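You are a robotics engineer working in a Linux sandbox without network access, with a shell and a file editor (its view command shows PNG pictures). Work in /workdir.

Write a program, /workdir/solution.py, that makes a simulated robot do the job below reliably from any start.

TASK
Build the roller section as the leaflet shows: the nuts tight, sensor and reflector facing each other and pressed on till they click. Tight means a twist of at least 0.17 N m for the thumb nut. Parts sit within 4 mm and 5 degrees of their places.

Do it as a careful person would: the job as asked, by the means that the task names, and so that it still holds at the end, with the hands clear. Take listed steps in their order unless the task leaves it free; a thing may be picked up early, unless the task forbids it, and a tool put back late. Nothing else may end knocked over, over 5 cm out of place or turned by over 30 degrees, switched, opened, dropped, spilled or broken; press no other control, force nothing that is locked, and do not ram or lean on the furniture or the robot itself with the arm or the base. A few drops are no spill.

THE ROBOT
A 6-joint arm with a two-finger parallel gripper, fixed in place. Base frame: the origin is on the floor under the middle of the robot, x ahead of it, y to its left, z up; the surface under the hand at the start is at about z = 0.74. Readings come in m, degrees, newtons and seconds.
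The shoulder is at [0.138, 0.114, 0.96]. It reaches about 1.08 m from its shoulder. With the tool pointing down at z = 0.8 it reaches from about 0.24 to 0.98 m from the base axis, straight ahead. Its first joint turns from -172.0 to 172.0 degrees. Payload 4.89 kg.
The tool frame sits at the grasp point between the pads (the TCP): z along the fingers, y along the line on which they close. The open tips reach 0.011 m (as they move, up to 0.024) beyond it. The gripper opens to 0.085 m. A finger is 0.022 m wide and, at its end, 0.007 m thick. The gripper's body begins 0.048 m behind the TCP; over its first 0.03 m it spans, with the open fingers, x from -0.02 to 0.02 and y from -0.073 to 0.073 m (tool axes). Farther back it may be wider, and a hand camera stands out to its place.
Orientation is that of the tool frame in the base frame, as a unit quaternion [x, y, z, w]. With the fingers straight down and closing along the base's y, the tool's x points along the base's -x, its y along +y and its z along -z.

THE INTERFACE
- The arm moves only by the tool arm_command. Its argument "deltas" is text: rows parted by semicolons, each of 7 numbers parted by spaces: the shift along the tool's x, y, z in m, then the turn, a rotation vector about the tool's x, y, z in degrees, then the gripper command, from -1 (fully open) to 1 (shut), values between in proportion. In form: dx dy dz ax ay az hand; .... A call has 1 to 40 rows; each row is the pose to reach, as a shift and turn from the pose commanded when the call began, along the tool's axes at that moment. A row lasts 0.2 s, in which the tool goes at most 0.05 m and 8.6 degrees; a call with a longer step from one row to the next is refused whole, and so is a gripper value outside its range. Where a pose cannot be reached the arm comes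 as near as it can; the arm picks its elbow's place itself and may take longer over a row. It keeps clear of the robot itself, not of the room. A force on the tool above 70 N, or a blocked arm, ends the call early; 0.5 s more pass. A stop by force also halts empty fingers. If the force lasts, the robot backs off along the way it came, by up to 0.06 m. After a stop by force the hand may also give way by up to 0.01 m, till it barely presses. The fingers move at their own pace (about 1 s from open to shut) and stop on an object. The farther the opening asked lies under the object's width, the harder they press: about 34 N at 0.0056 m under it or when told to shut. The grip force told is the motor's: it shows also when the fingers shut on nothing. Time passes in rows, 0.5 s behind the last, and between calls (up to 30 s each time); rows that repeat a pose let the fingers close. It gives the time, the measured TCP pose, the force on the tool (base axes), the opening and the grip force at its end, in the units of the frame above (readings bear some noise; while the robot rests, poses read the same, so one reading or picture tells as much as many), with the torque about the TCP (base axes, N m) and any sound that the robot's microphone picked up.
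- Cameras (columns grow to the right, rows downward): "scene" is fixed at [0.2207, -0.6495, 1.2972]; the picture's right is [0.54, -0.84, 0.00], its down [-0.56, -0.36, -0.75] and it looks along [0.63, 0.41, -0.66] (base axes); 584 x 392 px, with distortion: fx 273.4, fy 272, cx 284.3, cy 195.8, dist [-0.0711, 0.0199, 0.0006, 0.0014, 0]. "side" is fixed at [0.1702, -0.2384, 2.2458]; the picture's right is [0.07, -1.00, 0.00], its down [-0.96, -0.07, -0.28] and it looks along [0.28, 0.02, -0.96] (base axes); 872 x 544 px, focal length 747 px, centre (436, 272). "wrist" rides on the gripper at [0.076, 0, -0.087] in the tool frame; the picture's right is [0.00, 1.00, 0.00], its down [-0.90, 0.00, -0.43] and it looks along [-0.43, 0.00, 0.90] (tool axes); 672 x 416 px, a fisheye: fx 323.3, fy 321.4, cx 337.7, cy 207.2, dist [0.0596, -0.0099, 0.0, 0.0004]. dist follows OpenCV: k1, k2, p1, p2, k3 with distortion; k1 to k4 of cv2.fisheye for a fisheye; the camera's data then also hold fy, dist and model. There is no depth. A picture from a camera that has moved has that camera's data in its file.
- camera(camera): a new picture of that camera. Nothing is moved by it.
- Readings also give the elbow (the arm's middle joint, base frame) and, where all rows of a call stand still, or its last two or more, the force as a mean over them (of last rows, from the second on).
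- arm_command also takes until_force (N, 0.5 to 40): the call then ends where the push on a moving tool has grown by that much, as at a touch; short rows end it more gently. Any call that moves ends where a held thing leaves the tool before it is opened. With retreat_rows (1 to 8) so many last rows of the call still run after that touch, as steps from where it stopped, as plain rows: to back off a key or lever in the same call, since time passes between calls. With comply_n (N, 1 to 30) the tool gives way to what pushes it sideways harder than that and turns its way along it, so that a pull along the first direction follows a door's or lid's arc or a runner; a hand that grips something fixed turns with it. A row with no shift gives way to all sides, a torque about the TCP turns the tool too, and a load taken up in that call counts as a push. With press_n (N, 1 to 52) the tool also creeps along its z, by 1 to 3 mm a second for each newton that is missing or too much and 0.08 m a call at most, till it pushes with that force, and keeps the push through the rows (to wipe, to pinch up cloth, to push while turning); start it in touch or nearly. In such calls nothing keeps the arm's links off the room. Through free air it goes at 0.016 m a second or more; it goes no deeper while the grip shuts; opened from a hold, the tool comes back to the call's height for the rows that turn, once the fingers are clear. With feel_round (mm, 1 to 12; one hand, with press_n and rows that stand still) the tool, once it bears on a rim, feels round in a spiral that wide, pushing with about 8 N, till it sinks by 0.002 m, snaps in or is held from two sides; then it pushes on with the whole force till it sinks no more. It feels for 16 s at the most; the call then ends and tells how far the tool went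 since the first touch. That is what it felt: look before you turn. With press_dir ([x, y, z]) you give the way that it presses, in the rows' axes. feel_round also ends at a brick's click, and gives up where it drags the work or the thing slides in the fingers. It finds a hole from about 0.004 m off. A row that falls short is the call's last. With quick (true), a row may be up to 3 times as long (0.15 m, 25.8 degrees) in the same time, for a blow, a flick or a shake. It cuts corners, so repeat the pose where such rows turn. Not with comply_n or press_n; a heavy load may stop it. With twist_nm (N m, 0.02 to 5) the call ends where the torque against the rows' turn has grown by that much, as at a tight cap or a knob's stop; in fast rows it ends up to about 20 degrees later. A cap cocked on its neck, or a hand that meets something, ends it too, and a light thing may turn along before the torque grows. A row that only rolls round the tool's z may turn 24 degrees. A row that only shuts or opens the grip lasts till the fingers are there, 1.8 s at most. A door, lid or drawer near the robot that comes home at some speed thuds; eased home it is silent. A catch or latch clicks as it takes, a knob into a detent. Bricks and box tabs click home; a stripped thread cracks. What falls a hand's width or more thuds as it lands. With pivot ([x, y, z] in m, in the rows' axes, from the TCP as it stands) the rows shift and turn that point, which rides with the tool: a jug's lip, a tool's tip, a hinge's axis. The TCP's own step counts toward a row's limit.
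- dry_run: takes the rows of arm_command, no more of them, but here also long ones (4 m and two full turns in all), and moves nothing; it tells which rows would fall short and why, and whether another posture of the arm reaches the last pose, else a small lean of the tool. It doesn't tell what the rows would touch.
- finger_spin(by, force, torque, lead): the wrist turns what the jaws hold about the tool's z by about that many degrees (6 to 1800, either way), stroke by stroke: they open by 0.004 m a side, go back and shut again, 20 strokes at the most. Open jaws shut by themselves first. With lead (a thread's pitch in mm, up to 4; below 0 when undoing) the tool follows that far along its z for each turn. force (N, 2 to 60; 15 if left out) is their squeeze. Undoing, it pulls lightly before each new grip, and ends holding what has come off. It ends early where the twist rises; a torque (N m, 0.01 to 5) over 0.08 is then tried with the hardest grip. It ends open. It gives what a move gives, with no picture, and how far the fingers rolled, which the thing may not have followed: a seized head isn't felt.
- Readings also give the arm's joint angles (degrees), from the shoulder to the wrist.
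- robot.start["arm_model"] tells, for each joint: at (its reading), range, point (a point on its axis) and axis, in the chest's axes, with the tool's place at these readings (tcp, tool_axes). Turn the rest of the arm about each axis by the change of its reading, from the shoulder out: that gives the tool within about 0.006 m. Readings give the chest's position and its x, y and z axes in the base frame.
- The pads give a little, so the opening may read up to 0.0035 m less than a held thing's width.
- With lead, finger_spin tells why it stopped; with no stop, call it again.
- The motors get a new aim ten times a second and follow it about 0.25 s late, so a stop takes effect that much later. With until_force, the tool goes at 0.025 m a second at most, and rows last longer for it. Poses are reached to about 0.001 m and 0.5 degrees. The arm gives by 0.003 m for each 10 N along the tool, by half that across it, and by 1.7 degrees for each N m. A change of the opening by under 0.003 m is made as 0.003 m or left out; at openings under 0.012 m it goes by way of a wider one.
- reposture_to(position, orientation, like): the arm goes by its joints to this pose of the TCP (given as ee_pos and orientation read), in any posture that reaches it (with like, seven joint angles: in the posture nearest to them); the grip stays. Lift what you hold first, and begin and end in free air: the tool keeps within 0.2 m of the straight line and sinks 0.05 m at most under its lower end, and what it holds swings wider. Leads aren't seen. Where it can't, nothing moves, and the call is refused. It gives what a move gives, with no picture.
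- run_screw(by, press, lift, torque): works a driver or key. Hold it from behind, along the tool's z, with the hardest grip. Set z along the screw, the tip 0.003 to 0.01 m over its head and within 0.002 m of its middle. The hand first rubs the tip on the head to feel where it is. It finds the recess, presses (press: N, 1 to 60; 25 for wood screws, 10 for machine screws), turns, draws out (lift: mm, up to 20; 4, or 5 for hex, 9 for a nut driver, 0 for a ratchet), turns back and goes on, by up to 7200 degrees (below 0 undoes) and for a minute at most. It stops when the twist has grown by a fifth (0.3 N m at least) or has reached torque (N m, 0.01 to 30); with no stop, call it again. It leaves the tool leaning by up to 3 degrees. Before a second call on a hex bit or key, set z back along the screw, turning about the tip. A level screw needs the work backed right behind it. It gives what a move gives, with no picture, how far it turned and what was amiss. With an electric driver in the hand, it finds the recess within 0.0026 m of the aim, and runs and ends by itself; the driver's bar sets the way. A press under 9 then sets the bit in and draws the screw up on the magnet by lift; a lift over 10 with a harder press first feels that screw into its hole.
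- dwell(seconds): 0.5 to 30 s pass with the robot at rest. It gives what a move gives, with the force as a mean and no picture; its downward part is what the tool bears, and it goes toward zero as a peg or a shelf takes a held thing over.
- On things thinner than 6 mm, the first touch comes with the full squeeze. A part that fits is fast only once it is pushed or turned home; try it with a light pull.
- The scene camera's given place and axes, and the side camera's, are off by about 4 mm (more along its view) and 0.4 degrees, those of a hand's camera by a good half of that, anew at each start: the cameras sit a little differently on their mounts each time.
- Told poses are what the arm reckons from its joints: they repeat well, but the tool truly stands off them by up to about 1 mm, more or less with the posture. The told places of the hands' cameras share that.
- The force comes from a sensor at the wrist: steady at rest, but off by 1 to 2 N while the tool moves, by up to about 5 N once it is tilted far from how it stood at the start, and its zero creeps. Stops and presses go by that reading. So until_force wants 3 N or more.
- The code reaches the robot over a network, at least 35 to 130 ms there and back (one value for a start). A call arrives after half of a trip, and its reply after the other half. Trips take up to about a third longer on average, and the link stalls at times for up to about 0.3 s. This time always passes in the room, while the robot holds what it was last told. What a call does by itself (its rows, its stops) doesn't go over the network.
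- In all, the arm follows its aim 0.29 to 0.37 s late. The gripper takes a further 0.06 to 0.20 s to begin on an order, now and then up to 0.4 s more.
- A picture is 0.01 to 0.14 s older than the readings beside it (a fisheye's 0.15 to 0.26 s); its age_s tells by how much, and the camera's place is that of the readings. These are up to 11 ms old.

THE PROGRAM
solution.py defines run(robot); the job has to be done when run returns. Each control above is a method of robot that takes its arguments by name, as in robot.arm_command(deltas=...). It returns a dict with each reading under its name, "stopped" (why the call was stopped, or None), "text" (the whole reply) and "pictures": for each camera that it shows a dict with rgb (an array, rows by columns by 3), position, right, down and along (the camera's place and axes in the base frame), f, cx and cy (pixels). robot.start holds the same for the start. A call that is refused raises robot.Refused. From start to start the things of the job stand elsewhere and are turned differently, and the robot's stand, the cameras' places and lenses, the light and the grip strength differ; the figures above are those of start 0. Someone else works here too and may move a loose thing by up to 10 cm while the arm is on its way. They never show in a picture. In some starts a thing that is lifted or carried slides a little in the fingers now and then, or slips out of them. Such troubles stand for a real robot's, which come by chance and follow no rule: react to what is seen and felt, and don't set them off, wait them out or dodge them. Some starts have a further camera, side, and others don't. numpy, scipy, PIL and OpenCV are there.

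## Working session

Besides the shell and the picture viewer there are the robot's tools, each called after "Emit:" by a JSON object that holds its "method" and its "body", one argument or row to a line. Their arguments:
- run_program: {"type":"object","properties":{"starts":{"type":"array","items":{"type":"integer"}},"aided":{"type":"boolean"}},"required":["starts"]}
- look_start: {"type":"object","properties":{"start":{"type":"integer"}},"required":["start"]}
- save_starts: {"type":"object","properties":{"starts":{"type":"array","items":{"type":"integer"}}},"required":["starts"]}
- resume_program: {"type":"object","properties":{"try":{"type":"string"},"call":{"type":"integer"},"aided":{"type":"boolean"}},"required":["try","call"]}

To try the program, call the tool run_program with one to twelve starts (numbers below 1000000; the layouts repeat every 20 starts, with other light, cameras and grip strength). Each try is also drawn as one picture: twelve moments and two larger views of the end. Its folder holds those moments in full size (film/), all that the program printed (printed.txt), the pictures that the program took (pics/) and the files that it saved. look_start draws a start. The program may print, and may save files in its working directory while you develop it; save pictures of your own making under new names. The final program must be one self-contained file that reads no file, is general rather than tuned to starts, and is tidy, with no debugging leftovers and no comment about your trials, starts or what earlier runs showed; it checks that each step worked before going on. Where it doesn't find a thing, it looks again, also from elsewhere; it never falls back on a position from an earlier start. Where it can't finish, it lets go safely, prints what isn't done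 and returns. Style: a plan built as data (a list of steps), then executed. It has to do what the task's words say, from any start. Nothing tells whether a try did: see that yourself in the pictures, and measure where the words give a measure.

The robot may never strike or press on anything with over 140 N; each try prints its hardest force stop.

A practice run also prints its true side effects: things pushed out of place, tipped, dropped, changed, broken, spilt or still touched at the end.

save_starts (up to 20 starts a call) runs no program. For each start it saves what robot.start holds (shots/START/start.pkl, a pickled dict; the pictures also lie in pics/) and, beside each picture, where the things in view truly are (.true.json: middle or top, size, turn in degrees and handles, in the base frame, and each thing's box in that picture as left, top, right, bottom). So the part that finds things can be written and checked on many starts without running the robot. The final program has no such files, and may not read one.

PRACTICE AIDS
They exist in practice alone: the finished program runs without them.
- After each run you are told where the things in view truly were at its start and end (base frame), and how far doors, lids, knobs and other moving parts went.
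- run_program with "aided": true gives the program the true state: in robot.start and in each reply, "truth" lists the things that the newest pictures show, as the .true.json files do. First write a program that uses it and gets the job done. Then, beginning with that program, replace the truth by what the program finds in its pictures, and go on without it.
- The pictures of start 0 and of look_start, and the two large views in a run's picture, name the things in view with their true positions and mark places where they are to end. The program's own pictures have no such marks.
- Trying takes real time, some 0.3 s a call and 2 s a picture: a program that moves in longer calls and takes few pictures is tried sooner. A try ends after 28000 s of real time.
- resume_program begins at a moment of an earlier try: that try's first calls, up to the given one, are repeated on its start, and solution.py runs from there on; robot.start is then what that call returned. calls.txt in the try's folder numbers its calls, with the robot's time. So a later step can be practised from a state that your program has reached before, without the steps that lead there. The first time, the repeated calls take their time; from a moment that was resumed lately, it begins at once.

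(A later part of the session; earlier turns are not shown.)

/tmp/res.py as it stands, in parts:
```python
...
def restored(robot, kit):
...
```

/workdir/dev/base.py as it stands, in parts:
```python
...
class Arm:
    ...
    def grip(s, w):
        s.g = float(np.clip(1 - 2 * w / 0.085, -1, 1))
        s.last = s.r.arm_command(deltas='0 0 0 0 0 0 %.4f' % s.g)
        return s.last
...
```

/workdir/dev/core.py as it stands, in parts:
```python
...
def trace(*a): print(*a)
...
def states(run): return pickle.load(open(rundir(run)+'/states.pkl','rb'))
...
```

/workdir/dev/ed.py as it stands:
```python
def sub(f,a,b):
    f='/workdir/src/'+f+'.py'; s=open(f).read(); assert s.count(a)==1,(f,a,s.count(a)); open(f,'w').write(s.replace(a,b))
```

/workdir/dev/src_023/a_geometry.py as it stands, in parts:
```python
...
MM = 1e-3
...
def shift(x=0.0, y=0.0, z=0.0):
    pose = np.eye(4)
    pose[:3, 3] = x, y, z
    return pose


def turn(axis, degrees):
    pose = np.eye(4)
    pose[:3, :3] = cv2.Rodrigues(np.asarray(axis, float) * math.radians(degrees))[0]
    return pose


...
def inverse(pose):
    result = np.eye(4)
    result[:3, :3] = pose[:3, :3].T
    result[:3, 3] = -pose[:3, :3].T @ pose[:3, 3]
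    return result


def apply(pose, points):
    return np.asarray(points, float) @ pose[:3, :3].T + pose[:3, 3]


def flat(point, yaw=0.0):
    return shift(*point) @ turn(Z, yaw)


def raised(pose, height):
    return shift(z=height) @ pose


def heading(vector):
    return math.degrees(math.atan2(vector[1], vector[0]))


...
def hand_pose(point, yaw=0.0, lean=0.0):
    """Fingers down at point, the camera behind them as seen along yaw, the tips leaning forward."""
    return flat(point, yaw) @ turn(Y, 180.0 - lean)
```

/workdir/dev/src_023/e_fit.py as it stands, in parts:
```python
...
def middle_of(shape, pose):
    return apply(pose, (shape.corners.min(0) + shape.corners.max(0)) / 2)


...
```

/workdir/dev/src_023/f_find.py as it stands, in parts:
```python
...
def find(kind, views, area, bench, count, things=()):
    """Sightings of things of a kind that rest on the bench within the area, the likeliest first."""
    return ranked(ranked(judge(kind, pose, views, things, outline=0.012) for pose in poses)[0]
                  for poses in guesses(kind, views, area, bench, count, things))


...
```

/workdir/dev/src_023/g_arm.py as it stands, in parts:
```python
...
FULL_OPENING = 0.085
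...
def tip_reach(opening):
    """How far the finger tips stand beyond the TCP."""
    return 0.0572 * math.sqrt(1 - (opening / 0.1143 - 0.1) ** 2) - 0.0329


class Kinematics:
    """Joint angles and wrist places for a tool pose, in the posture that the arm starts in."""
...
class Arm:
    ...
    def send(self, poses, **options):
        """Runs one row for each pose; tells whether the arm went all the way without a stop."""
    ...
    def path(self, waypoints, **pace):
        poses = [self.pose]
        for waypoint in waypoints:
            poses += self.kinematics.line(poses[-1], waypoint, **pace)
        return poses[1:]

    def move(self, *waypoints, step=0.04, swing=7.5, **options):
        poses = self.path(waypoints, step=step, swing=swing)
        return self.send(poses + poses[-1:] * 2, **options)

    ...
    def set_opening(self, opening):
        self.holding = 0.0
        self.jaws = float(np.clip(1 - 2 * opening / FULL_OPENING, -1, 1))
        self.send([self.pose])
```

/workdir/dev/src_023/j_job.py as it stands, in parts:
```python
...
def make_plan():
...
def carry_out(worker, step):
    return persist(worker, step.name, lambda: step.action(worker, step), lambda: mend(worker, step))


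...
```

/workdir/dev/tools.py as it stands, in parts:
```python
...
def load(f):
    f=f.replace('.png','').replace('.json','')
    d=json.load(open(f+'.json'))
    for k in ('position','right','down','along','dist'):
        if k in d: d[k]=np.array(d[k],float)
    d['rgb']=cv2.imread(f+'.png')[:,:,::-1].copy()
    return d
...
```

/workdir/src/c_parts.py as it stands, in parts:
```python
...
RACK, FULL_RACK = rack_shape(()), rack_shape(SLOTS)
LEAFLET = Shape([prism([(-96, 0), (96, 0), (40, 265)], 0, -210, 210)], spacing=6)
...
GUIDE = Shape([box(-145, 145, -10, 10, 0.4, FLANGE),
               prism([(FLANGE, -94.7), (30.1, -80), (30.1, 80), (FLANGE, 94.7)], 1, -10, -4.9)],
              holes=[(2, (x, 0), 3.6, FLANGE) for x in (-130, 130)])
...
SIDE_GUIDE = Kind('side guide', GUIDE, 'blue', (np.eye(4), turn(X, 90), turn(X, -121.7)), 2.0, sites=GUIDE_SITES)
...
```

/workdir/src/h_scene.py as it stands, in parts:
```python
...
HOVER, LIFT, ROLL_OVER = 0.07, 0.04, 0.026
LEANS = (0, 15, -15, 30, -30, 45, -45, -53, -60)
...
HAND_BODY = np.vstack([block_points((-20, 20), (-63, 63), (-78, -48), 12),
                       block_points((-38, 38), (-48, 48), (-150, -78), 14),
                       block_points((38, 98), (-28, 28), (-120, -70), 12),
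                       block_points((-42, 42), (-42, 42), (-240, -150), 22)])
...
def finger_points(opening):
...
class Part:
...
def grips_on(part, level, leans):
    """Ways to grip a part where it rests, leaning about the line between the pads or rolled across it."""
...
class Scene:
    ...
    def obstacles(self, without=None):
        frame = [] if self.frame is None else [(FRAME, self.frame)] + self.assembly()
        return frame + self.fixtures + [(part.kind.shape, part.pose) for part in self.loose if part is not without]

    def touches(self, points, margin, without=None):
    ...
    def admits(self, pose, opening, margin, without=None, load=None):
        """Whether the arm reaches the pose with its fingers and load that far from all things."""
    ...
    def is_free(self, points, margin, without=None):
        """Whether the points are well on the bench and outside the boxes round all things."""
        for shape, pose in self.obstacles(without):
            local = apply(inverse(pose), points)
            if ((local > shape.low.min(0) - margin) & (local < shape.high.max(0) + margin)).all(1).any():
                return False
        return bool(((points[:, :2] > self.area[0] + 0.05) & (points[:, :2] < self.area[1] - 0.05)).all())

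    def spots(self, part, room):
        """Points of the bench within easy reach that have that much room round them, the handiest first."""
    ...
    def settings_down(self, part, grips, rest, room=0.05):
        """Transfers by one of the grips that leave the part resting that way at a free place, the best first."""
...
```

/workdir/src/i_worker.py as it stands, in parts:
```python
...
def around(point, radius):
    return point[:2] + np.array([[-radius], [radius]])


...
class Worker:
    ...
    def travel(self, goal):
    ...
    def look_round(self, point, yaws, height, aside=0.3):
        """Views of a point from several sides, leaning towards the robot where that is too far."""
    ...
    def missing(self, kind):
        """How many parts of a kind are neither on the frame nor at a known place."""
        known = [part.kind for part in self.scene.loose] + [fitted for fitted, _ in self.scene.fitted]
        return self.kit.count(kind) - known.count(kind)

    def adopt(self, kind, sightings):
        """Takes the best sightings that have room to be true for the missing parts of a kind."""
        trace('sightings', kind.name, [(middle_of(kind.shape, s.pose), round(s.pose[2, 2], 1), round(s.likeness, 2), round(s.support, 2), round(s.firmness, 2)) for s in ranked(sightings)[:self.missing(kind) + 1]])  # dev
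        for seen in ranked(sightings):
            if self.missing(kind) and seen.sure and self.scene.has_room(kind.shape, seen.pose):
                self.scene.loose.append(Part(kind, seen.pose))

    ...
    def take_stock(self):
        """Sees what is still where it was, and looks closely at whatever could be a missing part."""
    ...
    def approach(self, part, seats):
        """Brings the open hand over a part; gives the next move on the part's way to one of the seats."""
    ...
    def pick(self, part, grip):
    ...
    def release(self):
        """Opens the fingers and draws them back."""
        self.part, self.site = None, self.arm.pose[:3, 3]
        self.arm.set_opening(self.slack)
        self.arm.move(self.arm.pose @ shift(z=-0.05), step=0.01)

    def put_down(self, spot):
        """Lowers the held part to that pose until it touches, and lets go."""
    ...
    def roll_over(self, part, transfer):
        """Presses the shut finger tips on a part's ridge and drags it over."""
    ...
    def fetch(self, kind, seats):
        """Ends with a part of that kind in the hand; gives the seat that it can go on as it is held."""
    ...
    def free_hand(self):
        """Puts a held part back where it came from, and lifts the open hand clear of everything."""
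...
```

Emit:
{"method": "resume_program", "body": {
  "try": "023_start50",
  "call": 196
}}

```text
start 50: the program ran to its end; ended at 751 s after 85 calls; force stops 0; side effects: none; picture: runs/026_start50/film.png
truly, at the start (base frame, m): roller frame middle [0.652, -0.065, 0.77], turned -92.0 degrees; steel roller middle [0.68, 0.364, 0.764], turned -90.0 degrees; steel roller middle [0.68, 0.214, 0.764], turned -90.0 degrees; steel roller middle [0.68, 0.166, 0.764], turned -90.0 degrees; brake roller middle [0.68, 0.314, 0.764], turned -90.0 degrees; steel roller middle [0.68, 0.264, 0.764], turned -90.0 degrees; side guide middle [0.677, -0.255, 0.755], turned -4.0 degrees; side guide middle [0.714, -0.308, 0.755], turned 2.0 degrees; thumb nut middle [0.938, -0.373, 0.748], turned 38.0 degrees; thumb nut middle [0.79, -0.57, 0.748], turned 161.0 degrees; thumb nut middle [0.644, -0.393, 0.748], turned 88.0 degrees; thumb nut middle [0.585, -0.591, 0.748], turned -60.0 degrees; beam sensor middle [0.659, -0.484, 0.754], turned -70.0 degrees; reflector middle [0.545, -0.467, 0.751], turned -20.0 degrees
truly, at the end (base frame, m): roller frame middle [0.652, -0.065, 0.77], turned -92.0 degrees; steel roller middle [0.649, -0.165, 0.779], turned -92.0 degrees; steel roller middle [0.654, -0.015, 0.779], turned -92.0 degrees; steel roller middle [0.656, 0.035, 0.779], turned -92.0 degrees; brake roller middle [0.651, -0.115, 0.779], turned -92.0 degrees; steel roller middle [0.653, -0.065, 0.779], turned -92.0 degrees; side guide middle [0.746, -0.069, 0.802], turned -92.0 degrees; side guide middle [0.559, -0.062, 0.802], turned 88.0 degrees; thumb nut middle [0.938, -0.373, 0.748], turned 38.0 degrees; thumb nut middle [0.79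, -0.57, 0.748], turned 161.0 degrees; thumb nut middle [0.644, -0.395, 0.748], turned 87.0 degrees; thumb nut middle [0.585, -0.591, 0.748], turned -60.0 degrees; beam sensor middle [0.659, -0.484, 0.754], turned -70.0 degrees; reflector middle [0.545, -0.467, 0.751], turned -20.0 degrees; leaflet middle [0.972, 0.059, 0.873], turned -71.0 degrees
[(array([ 0.7003, -0.294 ,  0.7553]), array([-0.0001,  0.0002,  1.    ]))]
True
```

```bash
cd /workdir; cut -c1-230 runs/026_start50/trace.txt | head -32
```

```text
214 frame again 0.609
214 kept ()
214 leads side guide (([0.706 -0.3584 0.75] -0 1 0.71 0.68) ([0.7062 -0.35 0.7548] 1 0.78 0.43 0.37))
220 sightings side guide (([0.7064 -0.3583 0.7505] 0 1 0.64 0.64) ([0.7066 -0.3595 0.7351] 0.1 0.9 0.61 0.57))
222 judged side guide [-0.204 0.0023 -0.034] 0.999 0.64 0.628
224    >  {'until_force': 5} t 563.6 [0.705, -0.344, 0.7927] F (-0.2 1.7 0.5) T (-0.27 -0.05 0.02) o 0 ()
225    >  {'until_force': 4} t 565.7 [0.7053, -0.3438, 0.7835] F (0.1 1.2 0.5) T (-0.22 -0.02 0.01) o 0 (stopped in row 7 (touch))
225 ridge [0.35 -0.45 -8.99]
226    >  {'press_n': 5} t 571.7 [0.7031, -0.3192, 0.7696] F (-0.1 -1.6 6.1) T (-0.14 -0.02 0.02) o 0 ()
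226 dragged [-1.85 24.15 -22.89]
230 judged side guide [-0.29 1.54 0.02] 0.998 0.836 0.759
234    >  {'until_force': 4} t 601.8 [0.7045, -0.3351, 0.7936] F (0 1.2 0.4) T (-0.18 -0.05 0.01) o 0 (stopped in row 7 (touch))
235    >  {'press_n': 4} t 609.7 [0.7006, -0.2999, 0.7935] F (0.1 -0.6 3.5) T (-0.2 -0.08 0.02) o 0 ()
237 TOPPLED
255 frame again 0.58
255 kept ()
255 leads side guide (([0.7004 -0.2941 0.7552] 1 1 0.79 0.64) ([0.7005 -0.3019 0.7437] -0.5 0.77 0.39 0.27) ([0.7298 -0.1043 0.8249] 0 0.84 0.22 0.21) ([0.6077 -0.3095 0.7439] -0.5 0.63 0.28 0.08))
261 sightings side guide (([0.7003 -0.294 0.7553] 1 1 0.73 0.7) ([0.7018 -0.3016 0.7439] -0.5 0.8 0.36 0.25))
261 STEP side guide 2
263 judged side guide [-0.2856 0.0407 0.0117] 0.997 0.846 0.772
263 grip side guide 0.00619 0 0.005 [0.7455 -0.2977 0.7738]
266    >  {'until_force': 8} t 723.5 [0.7462, -0.2978, 0.7737] F (0 0.9 -0.3) T (-0.15 -0.03 0.02) o 0.0205 ()
267 between side guide [0.217 -0.016 0.0828] 0.0217 0.993 0.847 0.814
268 shut 0.0047
269    >  {'until_force': 9} t 728.4 [0.7459, -0.2976, 0.8137] F (-0.1 0.4 -1.4) T (-0.1 -0.04 0.01) o 0.0047 ()
271 held side guide [-0.9 0.77 -0.09 0.35 0.61 -3.09] 0.667 0.447 [-0.72 0.91 -2.31 0.03 -37.28 -5.38] 0.704 0.614 SLID
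271 frame [0.2196 -0.3151 0.1178 -0.0017 -0.5942 0.2255] 0.661 0.606
274    >  {'until_force': 5} t 740.6 [0.5684, -0.0166, 0.8209] F (0.2 1.5 0.6) T (-0.45 -0.01 0.03) o 0.0047 (stopped in row 11 (touch))
274 touch side guide [0.6 0.14 2.13]
277 frame [-0.1496 -0.1003 0.0546 0.1897 -0.5717 0.6816] 0.743 0.738
277 seated side guide [-0.43 0.26 0.71 4.49 1.82 -4.94] 0.977 0.679 0.635
```

```bash
cd /workdir/dev; cat > /tmp/e.py <<'EOF'
from ed import sub
sub('h_scene', '''        """Whether a thing at that pose would be clear of the other things."""
        middle = middle_of(shape, pose)
        core = middle + 0.7 * (apply(pose, shape.hull) - middle)
        return not self.touches(np.vstack([core, middle]), -0.0015)
''', '''        """Whether a thing at that pose would be clear of the bench and of the other things."""
        middle = middle_of(shape, pose)
        core = middle + 0.7 * (apply(pose, shape.hull) - middle)
        return core[:, 2].min() > self.level - 0.003 and not self.touches(np.vstack([core, middle]), -0.0015)
''')
EOF
PYTHONPATH=. python3 /tmp/e.py
cat > x_guide2.py <<'EOF'
def _run(robot):
    plan = make_plan()
    w = restored(robot, [s.kind for s in plan if s.action is place])
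    step = [s for s in plan if s.name == 'side guide 2'][0]
    w.take_stock()
    part = [p for p in w.scene.loose if p.kind is SIDE_GUIDE][0]
    seats = [step.seat]
    w.roll_over(part, w.approach(part, seats))
    t = w.approach(part, seats)
    w.pick(part, t.grip)
    arm = w.arm
    spot = part.pose @ shift(0, 0.01, 0.035) @ turn(X, -62)
    goal = spot @ inverse(w.held)
    arm.move(raised(arm.pose, 0.05))
    arm.move(raised(goal, 0.03), step=0.02, swing=5)
    arm.move(goal, step=0.005, until_force=5)
    w.release()
    w.free_hand()
    trace('TOPPLED')
    w.take_stock()
    print([(p.middle, p.pose[2, :3]) for p in w.scene.loose if p.kind is SIDE_GUIDE])
    print(carry_out(w, step))
    w.free_hand()
EOF
cd ..; python3 - <<'EOF'
import sys; sys.path.insert(0,'/workdir/dev')
from core import *
part=Part(SIDE_GUIDE,flat((0,0,0)))
g=[g for g in grips_on(part,0,(0,))][0]
for h in (0.02,0.035,0.05):
    goal=shift(0,.01,h)@turn(X,-62)@inverse(g.held)
    print(h, apply(goal,HAND_BODY)[:,2].min(), apply(goal,finger_points(0.02))[:,2].min(), apply(goal@g.held,GUIDE.corners)[:,2].min())
EOF
```

```text
0.02 0.009356656991989731 0.011815274882552167 0.01135831269652509
0.035 0.02435665699198973 0.026815274882552167 0.02635831269652509
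0.05 0.03935665699198973 0.04181527488255217 0.04135831269652509
```

```bash
cd /workdir; sed -i 's/shift(0, 0.01, 0.035) @ turn(X, -62)/shift(0, 0.01, 0.022) @ turn(X, -64)/' dev/x_guide2.py; dev/mkres 023_start50 196 dev/x_guide2.py
```

```text
(no output)
```

Emit:
{"method": "resume_program", "body": {
  "try": "023_start50",
  "call": 196
}}

```text
start 50: the program ran to its end; ended at 759 s after 96 calls; force stops 0; side effects: none; picture: runs/027_start50/film.png
truly, at the start (base frame, m): roller frame middle [0.652, -0.065, 0.77], turned -92.0 degrees; steel roller middle [0.68, 0.364, 0.764], turned -90.0 degrees; steel roller middle [0.68, 0.214, 0.764], turned -90.0 degrees; steel roller middle [0.68, 0.166, 0.764], turned -90.0 degrees; brake roller middle [0.68, 0.314, 0.764], turned -90.0 degrees; steel roller middle [0.68, 0.264, 0.764], turned -90.0 degrees; side guide middle [0.677, -0.255, 0.755], turned -4.0 degrees; side guide middle [0.714, -0.308, 0.755], turned 2.0 degrees; thumb nut middle [0.938, -0.373, 0.748], turned 38.0 degrees; thumb nut middle [0.79, -0.57, 0.748], turned 161.0 degrees; thumb nut middle [0.644, -0.393, 0.748], turned 88.0 degrees; thumb nut middle [0.585, -0.591, 0.748], turned -60.0 degrees; beam sensor middle [0.659, -0.484, 0.754], turned -70.0 degrees; reflector middle [0.545, -0.467, 0.751], turned -20.0 degrees
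truly, at the end (base frame, m): roller frame middle [0.649, -0.055, 0.77], turned -90.0 degrees; steel roller middle [0.649, -0.154, 0.779], turned -90.0 degrees; steel roller middle [0.65, -0.005, 0.779], turned -91.0 degrees; steel roller middle [0.65, 0.045, 0.779], turned -90.0 degrees; brake roller middle [0.649, -0.104, 0.779], turned -90.0 degrees; steel roller middle [0.65, -0.054, 0.779], turned -90.0 degrees; side guide middle [0.743, -0.054, 0.802], turned -90.0 degrees; side guide middle [0.556, -0.054, 0.802], turned 90.0 degrees; thumb nut middle [0.938, -0.373, 0.748], turned 38.0 degrees; thumb nut middle [0.79, -0.57, 0.748], turned 161.0 degrees; thumb nut middle [0.644, -0.395, 0.748], turned 87.0 degrees; thumb nut middle [0.585, -0.591, 0.748], turned -60.0 degrees; beam sensor middle [0.659, -0.484, 0.754], turned -70.0 degrees; reflector middle [0.545, -0.467, 0.751], turned -20.0 degrees; leaflet middle [0.972, 0.059, 0.873], turned -71.0 degrees
[(array([ 0.7073, -0.3088,  0.7553]), array([-0.0002,  0.0002,  1.    ]))]
True
```

```bash
cd /workdir; cut -c1-230 runs/027_start50/trace.txt | sed -n 10,40p
```

```text
226 dragged [-2.3 24.32 -22.67]
230 judged side guide [-0.6199 0.8712 0.0903] 0.998 0.87 0.802
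230 grip side guide 0.00646 0 0.005 [0.749 -0.3336 0.7738]
236    >  {'until_force': 8} t 604.0 [0.7481, -0.3338, 0.7734] F (-0.4 1.1 0.4) T (-0.16 -0.08 0.01) o 0.0208 ()
237 between side guide [-0.0214 0.3908 0.0684] 0.0574 0.993 0.834 0.83
238 shut 0.0047
239    >  {'until_force': 9} t 608.6 [0.7483, -0.3339, 0.813] F (0 1.4 -0.9) T (-0.23 -0.03 -0.02) o 0.0047 ()
242    >  {'until_force': 5} t 615.2 [0.7433, -0.2897, 0.8188] F (-0.5 3.3 2.3) T (0.11 -0.02 -0.03) o 0.0047 (stopped in row 3 (touch))
248 TOPPLED
266 frame again 0.279
266 frames (([0.6491 -0.0538] 0.904 0.423) ([0.649 -0.0538] 0.904 0.423))
266 kept ()
266 leads side guide (([0.7072 -0.3088 0.7549] 1 1 0.69 0.66) ([0.7458 -0.0535 0.8061] 1 0.97 0.52 0.35) ([0.7077 -0.3161 0.7433] -0.5 0.88 0.49 0.27) ([0.8002 -0.301 0.7434] -0.5 0.6 0.29 0.09))
272 sightings side guide (([0.7073 -0.3088 0.7553] 1 1 0.73 0.69) ([0.7085 -0.3163 0.7442] -0.5 0.76 0.37 0.25))
272 STEP side guide 2
274 judged side guide [-0.1218 0.148 0.0245] 0.995 0.859 0.798
274 grip side guide 0.00621 0 0.005 [0.7528 -0.3088 0.7738]
278    >  {'until_force': 8} t 732.9 [0.7525, -0.3085, 0.7736] F (0.5 0.9 -0.1) T (-0.16 0.06 0.01) o 0.0205 ()
279 between side guide [0.0036 -0.0119 0.0936] 0.0074 0.994 0.828 0.836
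280 shut 0.0047
281    >  {'until_force': 9} t 737.6 [0.7529, -0.3085, 0.8138] F (-0.1 0.9 -1.7) T (-0.15 -0.06 0.02) o 0.0047 ()
283 held side guide [-0.44 0.43 -0.01 -0.07 -1.01 -2.2] 0.708 0.624 [-0.44 0.43 -0.01 -0.07 -1.01 -2.2] 0.708 0.624 
283 frame [0.1241 -1.019 0.5299 0.0024 -1.195 0.5884] 0.639 0.64
285    >  {'until_force': 5} t 748.5 [0.564, -0.0088, 0.8206] F (0.2 1.2 0.2) T (-0.1 0 0.03) o 0.0047 (stopped in row 12 (touch))
285 touch side guide [0.4926 0.0314 0.0402]
288 frame [0.1867 0.5442 0.1838 0.1202 -0.4532 0.7577] 0.727 0.731
288 seated side guide [-0.31 -0.21 0.26 12.26 -4.29 -0.6] 0.966 0.642 0.641
```

```bash
cd /workdir; python3 - <<'EOF'
s=open('dev/x_guide2.py').read()
a=s.index("    spot = part.pose"); b=s.index("    arm.move(goal, step")
s=s[:a]+'''    goal = next(g for pt in w.scene.spots(part, 0.1) for yaw in range(0, 360, 20)
                for sp in [flat(pt, yaw) @ shift(0, 0.01, 0.029) @ turn(X, -66)] for g in [sp @ inverse(w.held)]
                if w.scene.is_free(apply(sp, GUIDE.hull), 0.03) and w.scene.admits(g, 0.02, 0.003) and w.scene.admits(raised(g, 0.05), 0.02, 0.003)
                and w.scene.admits(g @ shift(z=-0.05), 0.02, 0.003))
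    w.travel(raised(goal, 0.05))
'''+s[b:]
open('dev/x_guide2.py','w').write(s)
EOF
dev/mkres 023_start50 196 dev/x_guide2.py
```

```text
(no output)
```

Emit:
{"method": "resume_program", "body": {
  "try": "023_start50",
  "call": 196
}}

```text
start 50: the program crashed; ended at 600 s after 40 calls; force stops 0; side effects: rs guide1 is still touched; picture: runs/028_start50/film.png
truly, at the start (base frame, m): roller frame middle [0.652, -0.065, 0.77], turned -92.0 degrees; steel roller middle [0.68, 0.364, 0.764], turned -90.0 degrees; steel roller middle [0.68, 0.214, 0.764], turned -90.0 degrees; steel roller middle [0.68, 0.166, 0.764], turned -90.0 degrees; brake roller middle [0.68, 0.314, 0.764], turned -90.0 degrees; steel roller middle [0.68, 0.264, 0.764], turned -90.0 degrees; side guide middle [0.677, -0.255, 0.755], turned -4.0 degrees; side guide middle [0.714, -0.308, 0.755], turned 2.0 degrees; thumb nut middle [0.938, -0.373, 0.748], turned 38.0 degrees; thumb nut middle [0.79, -0.57, 0.748], turned 161.0 degrees; thumb nut middle [0.644, -0.393, 0.748], turned 88.0 degrees; thumb nut middle [0.585, -0.591, 0.748], turned -60.0 degrees; beam sensor middle [0.659, -0.484, 0.754], turned -70.0 degrees; reflector middle [0.545, -0.467, 0.751], turned -20.0 degrees
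truly, at the end (base frame, m): roller frame middle [0.652, -0.065, 0.77], turned -92.0 degrees; steel roller middle [0.649, -0.165, 0.779], turned -92.0 degrees; steel roller middle [0.654, -0.015, 0.779], turned -92.0 degrees; steel roller middle [0.656, 0.035, 0.779], turned -92.0 degrees; brake roller middle [0.651, -0.115, 0.779], turned -92.0 degrees; steel roller middle [0.653, -0.065, 0.779], turned -92.0 degrees; side guide middle [0.746, -0.069, 0.802], turned -92.0 degrees; side guide middle [0.703, -0.329, 0.795], turned 5.0 degrees; thumb nut middle [0.938, -0.373, 0.748], turned 38.0 degrees; thumb nut middle [0.79, -0.57, 0.748], turned 161.0 degrees; thumb nut middle [0.644, -0.395, 0.748], turned 87.0 degrees; thumb nut middle [0.585, -0.591, 0.748], turned -60.0 degrees; beam sensor middle [0.659, -0.484, 0.754], turned -70.0 degrees; reflector middle [0.545, -0.467, 0.751], turned -20.0 degrees; leaflet middle [0.972, 0.059, 0.873], turned -71.0 degrees
Traceback (most recent call last):
  File "solution.py", line 1802, in run
    _run(robot)
    ~~~~^^^^^^^
  File "solution.py", line 1834, in _run
    goal = next(g for pt in w.scene.spots(part, 0.1) for yaw in range(0, 360, 20)
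StopIteration
```

```bash
cd /workdir; cat > dev/x_guide2.py <<'EOF'
def _run(robot):
    plan = make_plan()
    w = restored(robot, [s.kind for s in plan if s.action is place])
    step = [s for s in plan if s.name == 'side guide 2'][0]
    w.take_stock()
    part = [p for p in w.scene.loose if p.kind is SIDE_GUIDE][0]
    seats = [step.seat]
    w.roll_over(part, w.approach(part, seats))
    w.approach(part, seats)
    rest = turn(X, -66)
    grips = list(itertools.islice(w.scene.grips(part, LEANS, rest), 8))
    t = next(w.scene.settings_down(part, grips, rest))
    w.travel(t.grip.pose @ shift(z=-HOVER))
    w.pick(part, t.grip)
    w.put_down(t.spot)
    w.scene.loose.remove(part)
    w.free_hand()
    trace('TOPPLED')
    w.take_stock()
    print([(p.middle, p.pose[2, :3]) for p in w.scene.loose if p.kind is SIDE_GUIDE])
    print(carry_out(w, step))
    w.free_hand()
EOF
dev/mkres 023_start50 196 dev/x_guide2.py
cat > /tmp/t.py <<'EOF'
import sys; sys.path.insert(0,'/workdir/dev')
from core import *
S=pickle.load(open('/workdir/runs/027_start50/states.pkl','rb'))[230]; st=pickle.load(open('/workdir/runs/023_start50/start.pkl','rb'))
K={k.name:k for k in list(globals().values()) if isinstance(k,Kind)}
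sc=Scene(Kinematics(st)); sc.area=S['area']; sc.frame=S['frame']; sc.loose=[Part(K[k],p) for k,p in S['loose']]; sc.fitted=[(K[k],p) for k,p in S['fitted']]; sc.fixtures=list(zip((LEAFLET,RACK),S['fixtures']))
part=[p for p in sc.loose if p.kind is SIDE_GUIDE][0]
for a in (-70,-66,-62):
    rest=turn(X,a); grips=list(itertools.islice(sc.grips(part,LEANS,rest),8)); t=next(sc.settings_down(part,grips,rest),None); print(a,[g.roll for g in grips], t and t.spot[:3,3])
EOF
OMP_NUM_THREADS=1 timeout 300 python3 /tmp/t.py
```

```text
-70 [] None
-66 [] None
-62 [] None
```

```bash
cd /workdir; cat >> /tmp/t.py <<'EOF'
g=next(sc.grips(part)); print(g.held)
sc.loose.remove(part)
for g in list(sc.grips(part))[:2]:
  for tilt,h in ((-75,0.04),(-70,.035),(-66,.03),(-80,.05),(-100,0.07)):
    r=next(((pt,yaw) for pt in itertools.islice(sc.spots(part,0.06),60) for yaw in range(0,360,30) for sp in [flat(pt,yaw)@shift(0,.01,h)@turn(X,tilt)] for q in [sp@inverse(g.held)]
       if sc.is_free(apply(sp,GUIDE.hull),0.03) and sc.admits(q,0.02,0.003) and sc.admits(raised(q,.05),.02,.003)),None)
    print(tilt,h,r, apply(shift(0,.01,h)@turn(X,tilt)@inverse(g.held),HAND_BODY)[:,2].min())
EOF
OMP_NUM_THREADS=1 timeout 500 python3 /tmp/t.py
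```

```text
-70 [] None
-66 [] None
-62 [] None
[[-1.      0.     -0.     -0.045 ]
 [ 0.      1.      0.      0.0075]
 [ 0.     -0.     -1.      0.0337]
 [ 0.      0.      0.      1.    ]]
-75 0.04 None 0.007539070311982858
-70 0.035 None 0.010793326571453196
-66 0.03 None 0.012532441687588818
-80 0.05 None 0.009531861327883598
-100 0.07 None -0.011505009211032924
-75 0.04 None 0.007539070311982803
-70 0.035 None 0.01079332657145314
-66 0.03 None 0.012532441687588769
-80 0.05 None 0.009531861327883542
-100 0.07 None -0.01150500921103298
```

```bash
cd /workdir; sed -i 's/for tilt,h in .*/for tilt,h in ((-75,0.049),(-70,.041),(-66,.034),(-70,0.06)):/' /tmp/t.py; OMP_NUM_THREADS=1 timeout 500 python3 /tmp/t.py | tail -8
```

```text
-75 0.049 (array([ 0.755 , -0.3175,  0.74  ]), 150) 0.016539070311982866
-70 0.041 (array([ 0.755 , -0.3175,  0.74  ]), 150) 0.016793326571453195
-66 0.034 (array([ 0.755 , -0.3175,  0.74  ]), 150) 0.01653244168758882
-70 0.06 (array([ 0.725 , -0.3175,  0.74  ]), 150) 0.03579332657145319
-75 0.049 (array([0.665 , 0.5225, 0.74  ]), 210) 0.01653907031198281
-70 0.041 (array([ 0.695 , -0.3175,  0.74  ]), 150) 0.016793326571453146
-66 0.034 (array([ 0.725 , -0.3475,  0.74  ]), 330) 0.016532441687588773
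-70 0.06 (array([ 0.695 , -0.3175,  0.74  ]), 150) 0.035793326571453135
```

```bash
cd /workdir; python3 - <<'EOF'
s=open('dev/x_guide2.py').read()
a=s.index("    w.approach(part, seats)\n    rest"); b=s.index("    w.free_hand()\n    trace")
s=s[:a]+'''    t = w.approach(part, seats)
    w.pick(part, t.grip)
    sc = w.scene
    goal = next(q for pt in itertools.islice(sc.spots(part, 0.06), 60) for yaw in range(0, 360, 30)
                for sp in [flat(pt, yaw) @ shift(0, .01, 0.049) @ turn(X, -75)] for q in [sp @ inverse(w.held)]
                if sc.is_free(apply(sp, GUIDE.hull), 0.03) and sc.admits(q, 0.02, 0.003) and sc.admits(raised(q, .05), .02, .003))
    w.travel(raised(goal, 0.05))
    w.arm.move(goal, step=0.01, until_force=5)
    w.slack = 0.03
    w.release()
'''+s[b:]
open('dev/x_guide2.py','w').write(s)
EOF
dev/mkres 023_start50 196 dev/x_guide2.py
```

```text
(no output)
```

Emit:
{"method": "resume_program", "body": {
  "try": "023_start50",
  "call": 196
}}

```text
start 50: the program ran to its end; ended at 769 s after 105 calls; force stops 0; side effects: none; picture: runs/029_start50/film.png
truly, at the start (base frame, m): roller frame middle [0.652, -0.065, 0.77], turned -92.0 degrees; steel roller middle [0.68, 0.364, 0.764], turned -90.0 degrees; steel roller middle [0.68, 0.214, 0.764], turned -90.0 degrees; steel roller middle [0.68, 0.166, 0.764], turned -90.0 degrees; brake roller middle [0.68, 0.314, 0.764], turned -90.0 degrees; steel roller middle [0.68, 0.264, 0.764], turned -90.0 degrees; side guide middle [0.677, -0.255, 0.755], turned -4.0 degrees; side guide middle [0.714, -0.308, 0.755], turned 2.0 degrees; thumb nut middle [0.938, -0.373, 0.748], turned 38.0 degrees; thumb nut middle [0.79, -0.57, 0.748], turned 161.0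 degrees; thumb nut middle [0.644, -0.393, 0.748], turned 88.0 degrees; thumb nut middle [0.585, -0.591, 0.748], turned -60.0 degrees; beam sensor middle [0.659, -0.484, 0.754], turned -70.0 degrees; reflector middle [0.545, -0.467, 0.751], turned -20.0 degrees
truly, at the end (base frame, m): roller frame middle [0.652, -0.065, 0.77], turned -92.0 degrees; steel roller middle [0.649, -0.165, 0.779], turned -92.0 degrees; steel roller middle [0.654, -0.015, 0.779], turned -92.0 degrees; steel roller middle [0.656, 0.035, 0.779], turned -92.0 degrees; brake roller middle [0.651, -0.115, 0.779], turned -92.0 degrees; steel roller middle [0.653, -0.065, 0.779], turned -92.0 degrees; side guide middle [0.746, -0.069, 0.802], turned -92.0 degrees; side guide middle [0.559, -0.061, 0.802], turned 88.0 degrees; thumb nut middle [0.938, -0.373, 0.748], turned 38.0 degrees; thumb nut middle [0.79, -0.57, 0.748], turned 161.0 degrees; thumb nut middle [0.644, -0.395, 0.748], turned 87.0 degrees; thumb nut middle [0.585, -0.591, 0.748], turned -60.0 degrees; beam sensor middle [0.659, -0.484, 0.754], turned -70.0 degrees; reflector middle [0.545, -0.467, 0.751], turned -20.0 degrees; leaflet middle [0.972, 0.059, 0.873], turned -71.0 degrees
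[(array([0.6732, 0.5081, 0.7554]), array([-0.0001,  0.0001,  1.    ]))]
True
```

```bash
cd /workdir; cat > dev/x_guide2.py <<'EOF'
def _run(robot):
    plan = make_plan()
    w = restored(robot, [s.kind for s in plan if s.action is place])
    step = [s for s in plan if s.name == 'side guide 2'][0]
    w.take_stock()
    seats = [step.seat]
    arm, sc = w.arm, w.scene
    for speed in (0.03, 0.045, 0.06, 0.08):
        part = [p for p in sc.loose if p.kind is SIDE_GUIDE][0]
        print(part.middle, part.pose[2, :3])
        if part.pose[2, 2] < -0.3: break
        w.fetch(SIDE_GUIDE, seats)
        w.put_down(flat((0.70, -0.335, 0.74), 0))
        w.free_hand()
        w.approach(part, seats)
        way = part.pose[:3, 1]
        pose = hand_pose(apply(part.pose, np.array([0, -50, 25]) * MM) + tip_reach(0) * Z, heading(way))
        w.travel(raised(pose, 0.06))
        arm.set_opening(0)
        arm.move(pose, step=0.02, until_force=5)
        L = 0.06
        n = math.ceil(L / speed)
        rows = [shift(*way * min(L, speed * k)) @ pose for k in range(1, n + 1)]
        arm.send(rows + rows[-1:] * 2, quick=True)
        arm.move(raised(arm.pose, 0.07), step=0.02)
        arm.set_opening(FULL_OPENING)
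        sc.loose.remove(part)
        views = w.look_round(part.middle + 0.03 * way, (-100, 0, 100), 0.25)
        w.adopt(SIDE_GUIDE, find(SIDE_GUIDE, views, around(part.middle, 0.12), sc.level, 3, sc.obstacles()))
        if w.missing(SIDE_GUIDE): w.take_stock()
    trace('TOPPLED')
    print([(p.middle, p.pose[2, :3]) for p in w.scene.loose if p.kind is SIDE_GUIDE])
    print(carry_out(w, step))
    w.free_hand()
EOF
dev/mkres 023_start50 196 dev/x_guide2.py
```

```text
(no output)
```

Emit:
{"method": "resume_program", "body": {
  "try": "023_start50",
  "call": 196
}}

```text
start 50: the program crashed; ended at 692 s after 74 calls; force stops 0; side effects: none; picture: runs/030_start50/film.png
truly, at the start (base frame, m): roller frame middle [0.652, -0.065, 0.77], turned -92.0 degrees; steel roller middle [0.68, 0.364, 0.764], turned -90.0 degrees; steel roller middle [0.68, 0.214, 0.764], turned -90.0 degrees; steel roller middle [0.68, 0.166, 0.764], turned -90.0 degrees; brake roller middle [0.68, 0.314, 0.764], turned -90.0 degrees; steel roller middle [0.68, 0.264, 0.764], turned -90.0 degrees; side guide middle [0.677, -0.255, 0.755], turned -4.0 degrees; side guide middle [0.714, -0.308, 0.755], turned 2.0 degrees; thumb nut middle [0.938, -0.373, 0.748], turned 38.0 degrees; thumb nut middle [0.79, -0.57, 0.748], turned 161.0 degrees; thumb nut middle [0.644, -0.393, 0.748], turned 88.0 degrees; thumb nut middle [0.585, -0.591, 0.748], turned -60.0 degrees; beam sensor middle [0.659, -0.484, 0.754], turned -70.0 degrees; reflector middle [0.545, -0.467, 0.751], turned -20.0 degrees
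truly, at the end (base frame, m): roller frame middle [0.652, -0.065, 0.77], turned -92.0 degrees; steel roller middle [0.649, -0.165, 0.779], turned -92.0 degrees; steel roller middle [0.654, -0.015, 0.779], turned -92.0 degrees; steel roller middle [0.656, 0.035, 0.779], turned -92.0 degrees; brake roller middle [0.651, -0.115, 0.779], turned -92.0 degrees; steel roller middle [0.653, -0.065, 0.779], turned -92.0 degrees; side guide middle [0.746, -0.069, 0.802], turned -92.0 degrees; side guide middle [0.704, -0.306, 0.755], turned 0.0 degrees; thumb nut middle [0.938, -0.373, 0.748], turned 38.0 degrees; thumb nut middle [0.79, -0.57, 0.748], turned 161.0 degrees; thumb nut middle [0.644, -0.395, 0.748], turned 87.0 degrees; thumb nut middle [0.585, -0.591, 0.748], turned -60.0 degrees; beam sensor middle [0.659, -0.484, 0.754], turned -70.0 degrees; reflector middle [0.545, -0.467, 0.751], turned -20.0 degrees; leaflet middle [0.972, 0.059, 0.873], turned -71.0 degrees
[ 0.7065 -0.3583  0.7504] [-0.0002  1.      0.0001]
[ 0.7011 -0.3046  0.7553] [-0.0001  0.0001  1.    ]
Traceback (most recent call last):
  File "solution.py", line 1802, in run
    _run(robot)
    ~~~~^^^^^^^
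  File "solution.py", line 1834, in _run
    w.fetch(SIDE_GUIDE, seats)
    ~~~~~~~^^^^^^^^^^^^^^^^^^^
  File "solution.py", line 1532, in fetch
    self.pick(part, transfer.grip)
    ~~~~~~~~~^^^^^^^^^^^^^^^^^^^^^
  File "solution.py", line 1447, in pick
    if not arm.move(raised(arm.pose, LIFT), step=0.005, until_force=9):
           ~~~~~~~~^^^^^^^^^^^^^^^^^^^^^^^^^^^^^^^^^^^^^^^^^^^^^^^^^^^
  File "solution.py", line 919, in move
    return self.send(poses + poses[-1:] * 2, **options)
           ~~~~~~~~~^^^^^^^^^^^^^^^^^^^^^^^^^^^^^^^^^^^
  File "solution.py", line 906, in send
    if self.take(self.robot.arm_command(deltas=rows, **options))['stopped']:
       ~~~~~~~~~^^^^^^^^^^^^^^^^^^^^^^^^^^^^^^^^^^^^^^^^^^^^^^^^
  File "solution.py", line 896, in take
    raise Setback('the part slipped out of the fingers')
<run_path>.Setback: the part slipped out of the fingers
```

```bash
cd /workdir; cat > dev/x_guide2.py <<'EOF'
def _run(robot):
    plan = make_plan()
    w = restored(robot, [s.kind for s in plan if s.action is place])
    step = [s for s in plan if s.name == 'side guide 2'][0]
    w.take_stock()
    seats = [step.seat]
    arm, sc = w.arm, w.scene
    for speed in (0.045, 0.06, 0.06, 0.075, 0.09):
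      try:
        part = [p for p in sc.loose if p.kind is SIDE_GUIDE][0]
        print(part.middle, part.pose[2, :3])
        if part.pose[2, 2] < -0.3: break
        w.fetch(SIDE_GUIDE, seats)
        w.put_down(flat((0.70, -0.335, 0.74), 0))
        w.free_hand()
        w.approach(part, seats)
        way = part.pose[:3, 1]
        pose = hand_pose(apply(part.pose, np.array([0, -70, 26]) * MM) + tip_reach(0) * Z, heading(way))
        w.travel(raised(pose, 0.06))
        arm.set_opening(0)
        arm.move(pose, step=0.02, until_force=5)
        L = 0.09
        n = math.ceil(L / speed)
        rows = [shift(*way * min(L, speed * k)) @ pose for k in range(1, n + 1)]
        arm.send(rows + rows[-1:] * 2, quick=True)
        arm.move(raised(arm.pose, 0.07), step=0.02)
        arm.set_opening(FULL_OPENING)
        sc.loose.remove(part)
        views = w.look_round(part.middle + 0.03 * way, (-100, 0, 100), 0.25)
        w.adopt(SIDE_GUIDE, find(SIDE_GUIDE, views, around(part.middle, 0.12), sc.level, 3, sc.obstacles()))
        if w.missing(SIDE_GUIDE): w.take_stock()
      except Setback as e:
        print(e); w.free_hand(); w.take_stock()
    trace('TOPPLED')
    print([(p.middle, p.pose[2, :3]) for p in w.scene.loose if p.kind is SIDE_GUIDE])
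    print(carry_out(w, step))
    w.free_hand()
EOF
dev/mkres 023_start50 196 dev/x_guide2.py
```

```text
(no output)
```

Emit:
{"method": "resume_program", "body": {
  "try": "023_start50",
  "call": 196
}}

```text
start 50: the program ran to its end; ended at 1468 s after 361 calls; force stops 0; side effects: none; picture: runs/031_start50/film.png
truly, at the start (base frame, m): roller frame middle [0.652, -0.065, 0.77], turned -92.0 degrees; steel roller middle [0.68, 0.364, 0.764], turned -90.0 degrees; steel roller middle [0.68, 0.214, 0.764], turned -90.0 degrees; steel roller middle [0.68, 0.166, 0.764], turned -90.0 degrees; brake roller middle [0.68, 0.314, 0.764], turned -90.0 degrees; steel roller middle [0.68, 0.264, 0.764], turned -90.0 degrees; side guide middle [0.677, -0.255, 0.755], turned -4.0 degrees; side guide middle [0.714, -0.308, 0.755], turned 2.0 degrees; thumb nut middle [0.938, -0.373, 0.748], turned 38.0 degrees; thumb nut middle [0.79, -0.57, 0.748], turned 161.0 degrees; thumb nut middle [0.644, -0.393, 0.748], turned 88.0 degrees; thumb nut middle [0.585, -0.591, 0.748], turned -60.0 degrees; beam sensor middle [0.659, -0.484, 0.754], turned -70.0 degrees; reflector middle [0.545, -0.467, 0.751], turned -20.0 degrees
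truly, at the end (base frame, m): roller frame middle [0.652, -0.065, 0.77], turned -92.0 degrees; steel roller middle [0.649, -0.165, 0.779], turned -92.0 degrees; steel roller middle [0.654, -0.015, 0.779], turned -92.0 degrees; steel roller middle [0.656, 0.035, 0.779], turned -92.0 degrees; brake roller middle [0.651, -0.115, 0.779], turned -92.0 degrees; steel roller middle [0.653, -0.065, 0.779], turned -92.0 degrees; side guide middle [0.746, -0.069, 0.802], turned -92.0 degrees; side guide middle [0.702, -0.341, 0.744], turned 0.0 degrees; thumb nut middle [0.938, -0.373, 0.748], turned 38.0 degrees; thumb nut middle [0.79, -0.57, 0.748], turned 161.0 degrees; thumb nut middle [0.644, -0.395, 0.748], turned 87.0 degrees; thumb nut middle [0.585, -0.591, 0.748], turned -60.0 degrees; beam sensor middle [0.659, -0.484, 0.754], turned -70.0 degrees; reflector middle [0.545, -0.467, 0.751], turned -20.0 degrees; leaflet middle [0.972, 0.059, 0.873], turned -71.0 degrees
[ 0.7065 -0.3583  0.7504] [-0.0002  1.      0.0001]
[ 0.6987 -0.2939  0.755 ] [-0.0002  0.0002  1.    ]
[ 0.6994 -0.2946  0.7554] [-0.0001  0.0002  1.    ]
[ 0.7006 -0.2936  0.7554] [-0.0001  0.0002  1.    ]
[ 0.7004 -0.2831  0.7434] [-0.     -0.851  -0.5251]
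[(array([ 0.7004, -0.2831,  0.7434]), array([-0.    , -0.851 , -0.5251]))]
side guide 2: the fingers did not shut squarely on the side guide
side guide 2: the fingers did not shut squarely on the side guide
side guide 2: the hand cannot get at the side guide
side guide 2: the hand cannot get at the side guide
side guide 2: the hand cannot get at the side guide
side guide 2: the hand cannot get at the side guide
side guide 2: the hand cannot get at the side guide
False
```

```bash
cd /workdir; awk '/TOPPLED/{f=1} f' runs/031_start50/trace.txt | cut -c1-230 | head -40
```

```text
358 TOPPLED
358 STEP side guide 2
360 judged side guide [0.2484 -0.3244 0.1382] 0.999 0.831 0.571
362    >  {'until_force': 5} t 940.7 [0.7005, -0.2907, 0.7897] F (-0.2 0.6 0) T (-0.11 -0.06 0.02) o 0 ()
363    >  {'until_force': 4} t 942.5 [0.7007, -0.2909, 0.7838] F (0.5 0.6 0.1) T (-0.14 0 0.03) o 0 (stopped in row 6 (touch))
363 ridge [0.01 -0.3 -6.06]
364    >  {'press_n': 5} t 948.5 [0.7014, -0.3157, 0.7839] F (0.6 3.2 4) T (-0.18 0 0.01) o 0 ()
364 dragged [0.71 -25.1 -5.96]
368 judged side guide [1.343 0.3249 0.014] 0.855 0.298 0.154
368 found [0.51 7.68 -11.66] [-0 -0.8509 -0.5253] 0.999 0.772
370 judged side guide [-0.029 -0.1464 0.0981] 0.999 0.801 0.586
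372    >  {'until_force': 5} t 971.5 [0.7009, -0.3018, 0.7901] F (-0.3 1.2 0.7) T (-0.2 -0.06 0.02) o 0 ()
373    >  {'until_force': 4} t 973.3 [0.701, -0.3018, 0.7838] F (-0.5 0.4 1) T (-0.12 -0.14 0.03) o 0 (stopped in row 6 (touch))
373 ridge [0.06 0.15 -6.24]
374    >  {'press_n': 5} t 979.3 [0.7018, -0.3275, 0.7838] F (-0.5 2.9 5.5) T (-0.07 -0.05 0.02) o 0 ()
374 dragged [0.86 -25.55 -6.24]
378 judged side guide [1.404 0.6334 0.0076] 0.859 0.344 0.21
378 found [0.39 8.1 -11.66] [-0 -0.8509 -0.5254] 0.999 0.74
380 judged side guide [0.3043 -0.073 0.0855] 0.999 0.798 0.574
382    >  {'until_force': 5} t 1002.1 [0.7017, -0.3124, 0.7903] F (-1.3 0.7 -0.3) T (-0.13 -0.2 0.03) o 0 ()
383    >  {'until_force': 4} t 1004.0 [0.7017, -0.3126, 0.7838] F (0 0.1 0.9) T (-0.06 -0.06 0.02) o 0 (stopped in row 6 (touch))
383 ridge [0 0.38 -6.24]
384    >  {'press_n': 5} t 1010.0 [0.7021, -0.338, 0.7835] F (0.3 3.5 5.1) T (-0.21 -0.01 0.02) o 0 ()
384 dragged [0.4 -25.02 -6.54]
388 judged side guide [1.56 0.06 0.01] 0.854 0.326 0.273
388 found [0.13 7.28 -11.7] [-0 -0.8509 -0.5253] 0.999 0.746
390 judged side guide [0.3217 -0.3384 0.1559] 0.999 0.81 0.51
392    >  {'until_force': 5} t 1033.3 [0.7018, -0.3249, 0.7904] F (-0.5 0.3 0.2) T (-0.09 -0.08 0.03) o 0 ()
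393    >  {'until_force': 4} t 1035.0 [0.702, -0.325, 0.7837] F (0.1 0.8 0.8) T (-0.19 -0.01 0.03) o 0 (stopped in row 5 (touch))
393 ridge [0.11 0.17 -6.37]
394    >  {'press_n': 5} t 1041.0 [0.702, -0.3509, 0.7834] F (-0.3 2.4 3.9) T (-0.08 -0.08 -0.01) o 0 ()
394 dragged [0.11 -25.73 -6.67]
398 judged side guide [0.8118 1.217 0.0125] 0.853 0.491 0.241
398 found [-0.07 8.67 -11.75] [-0 -0.8509 -0.5253] 0.999 0.709
400 judged side guide [0.3907 -0.4564 0.0743] 0.999 0.792 0.53
402    >  {'until_force': 5} t 1064.0 [0.702, -0.335, 0.7903] F (-0.1 1.1 -0.6) T (-0.2 -0.03 0.02) o 0 ()
403    >  {'until_force': 4} t 1065.9 [0.702, -0.3353, 0.7839] F (-0.2 1.4 0.5) T (-0.25 -0.07 0.03) o 0 (stopped in row 6 (touch))
403 ridge [0.08 0.53 -6.03]
404    >  {'press_n': 5} t 1071.9 [0.7027, -0.3609, 0.7838] F (-0.5 3.9 4.2) T (-0.22 -0.04 0.01) o 0 ()
404 dragged [0.78 -25.07 -6.13]
```

```bash
cd /workdir; awk '/TOPPLED/{f=1} f' runs/031_start50/trace.txt | cut -c1-230 | sed -n 41,75p
```

```text
408 judged side guide [1.274 -0.2966 -0.009] 0.858 0.308 0.213
408 found [0.48 7.2 -11.69] [-0 -0.8509 -0.5253] 0.999 0.747
410 judged side guide [0.7297 0.0481 0.0269] 0.999 0.637 0.457
410 grip side guide 46.7 -15 0.0056 [0.6577 -0.32 0.7772]
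413    >  {'until_force': 8} t 1099.1 [0.6577, -0.3196, 0.7779] F (0.2 2.8 -0.6) T (-0.34 0 -0.04) o 0.0208 ()
414 between side guide [-0.1718 0.3729 0.0218] 0.126 0.999 0.681 0.548
415 shut 0
415 SETBACK the fingers did not shut squarely on the side guide
415 STEP side guide 2
435 frame again 0.568
435 kept ()
435 leads side guide (([0.7023 -0.3401 0.7432] -0.5 1 0.71 0.69) ([0.7019 -0.3471 0.7545] 1 0.85 0.3 0.23))
441 sightings side guide (([0.7021 -0.3401 0.7438] -0.5 1 0.76 0.69) ([0.7038 -0.3474 0.7544] 1 0.84 0.26 0.16))
443 judged side guide [0.6383 0.1689 0.0074] 0.999 0.622 0.432
443 grip side guide 46.7 -15 0.0056 [0.6577 -0.3201 0.7772]
447    >  {'until_force': 8} t 1208.0 [0.6581, -0.3202, 0.7771] F (-0.1 2.1 0.3) T (-0.19 -0.02 0.01) o 0.0208 ()
448 between side guide [-0.1134 0.4369 0.0183] 0.0721 0.998 0.696 0.598
449 shut 0
449 SETBACK the fingers did not shut squarely on the side guide
449 STEP side guide 2
469 frame again 0.607
469 kept ()
469 leads side guide (([0.7022 -0.34 0.7433] -0.5 1 0.72 0.69) ([0.7025 -0.3471 0.7546] 1 0.84 0.3 0.19))
475 sightings side guide (([0.7021 -0.3402 0.7439] -0.5 1 0.73 0.65) ([0.7042 -0.3475 0.7544] 1 0.84 0.25 0.15))
475 SETBACK the hand cannot get at the side guide
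475 STEP side guide 2
495 frame again 0.589
495 kept ()
495 SETBACK the hand cannot get at the side guide
495 STEP side guide 2
515 frame again 0.599
515 kept ()
515 SETBACK the hand cannot get at the side guide
515 STEP side guide 2
535 frame again 0.589
```

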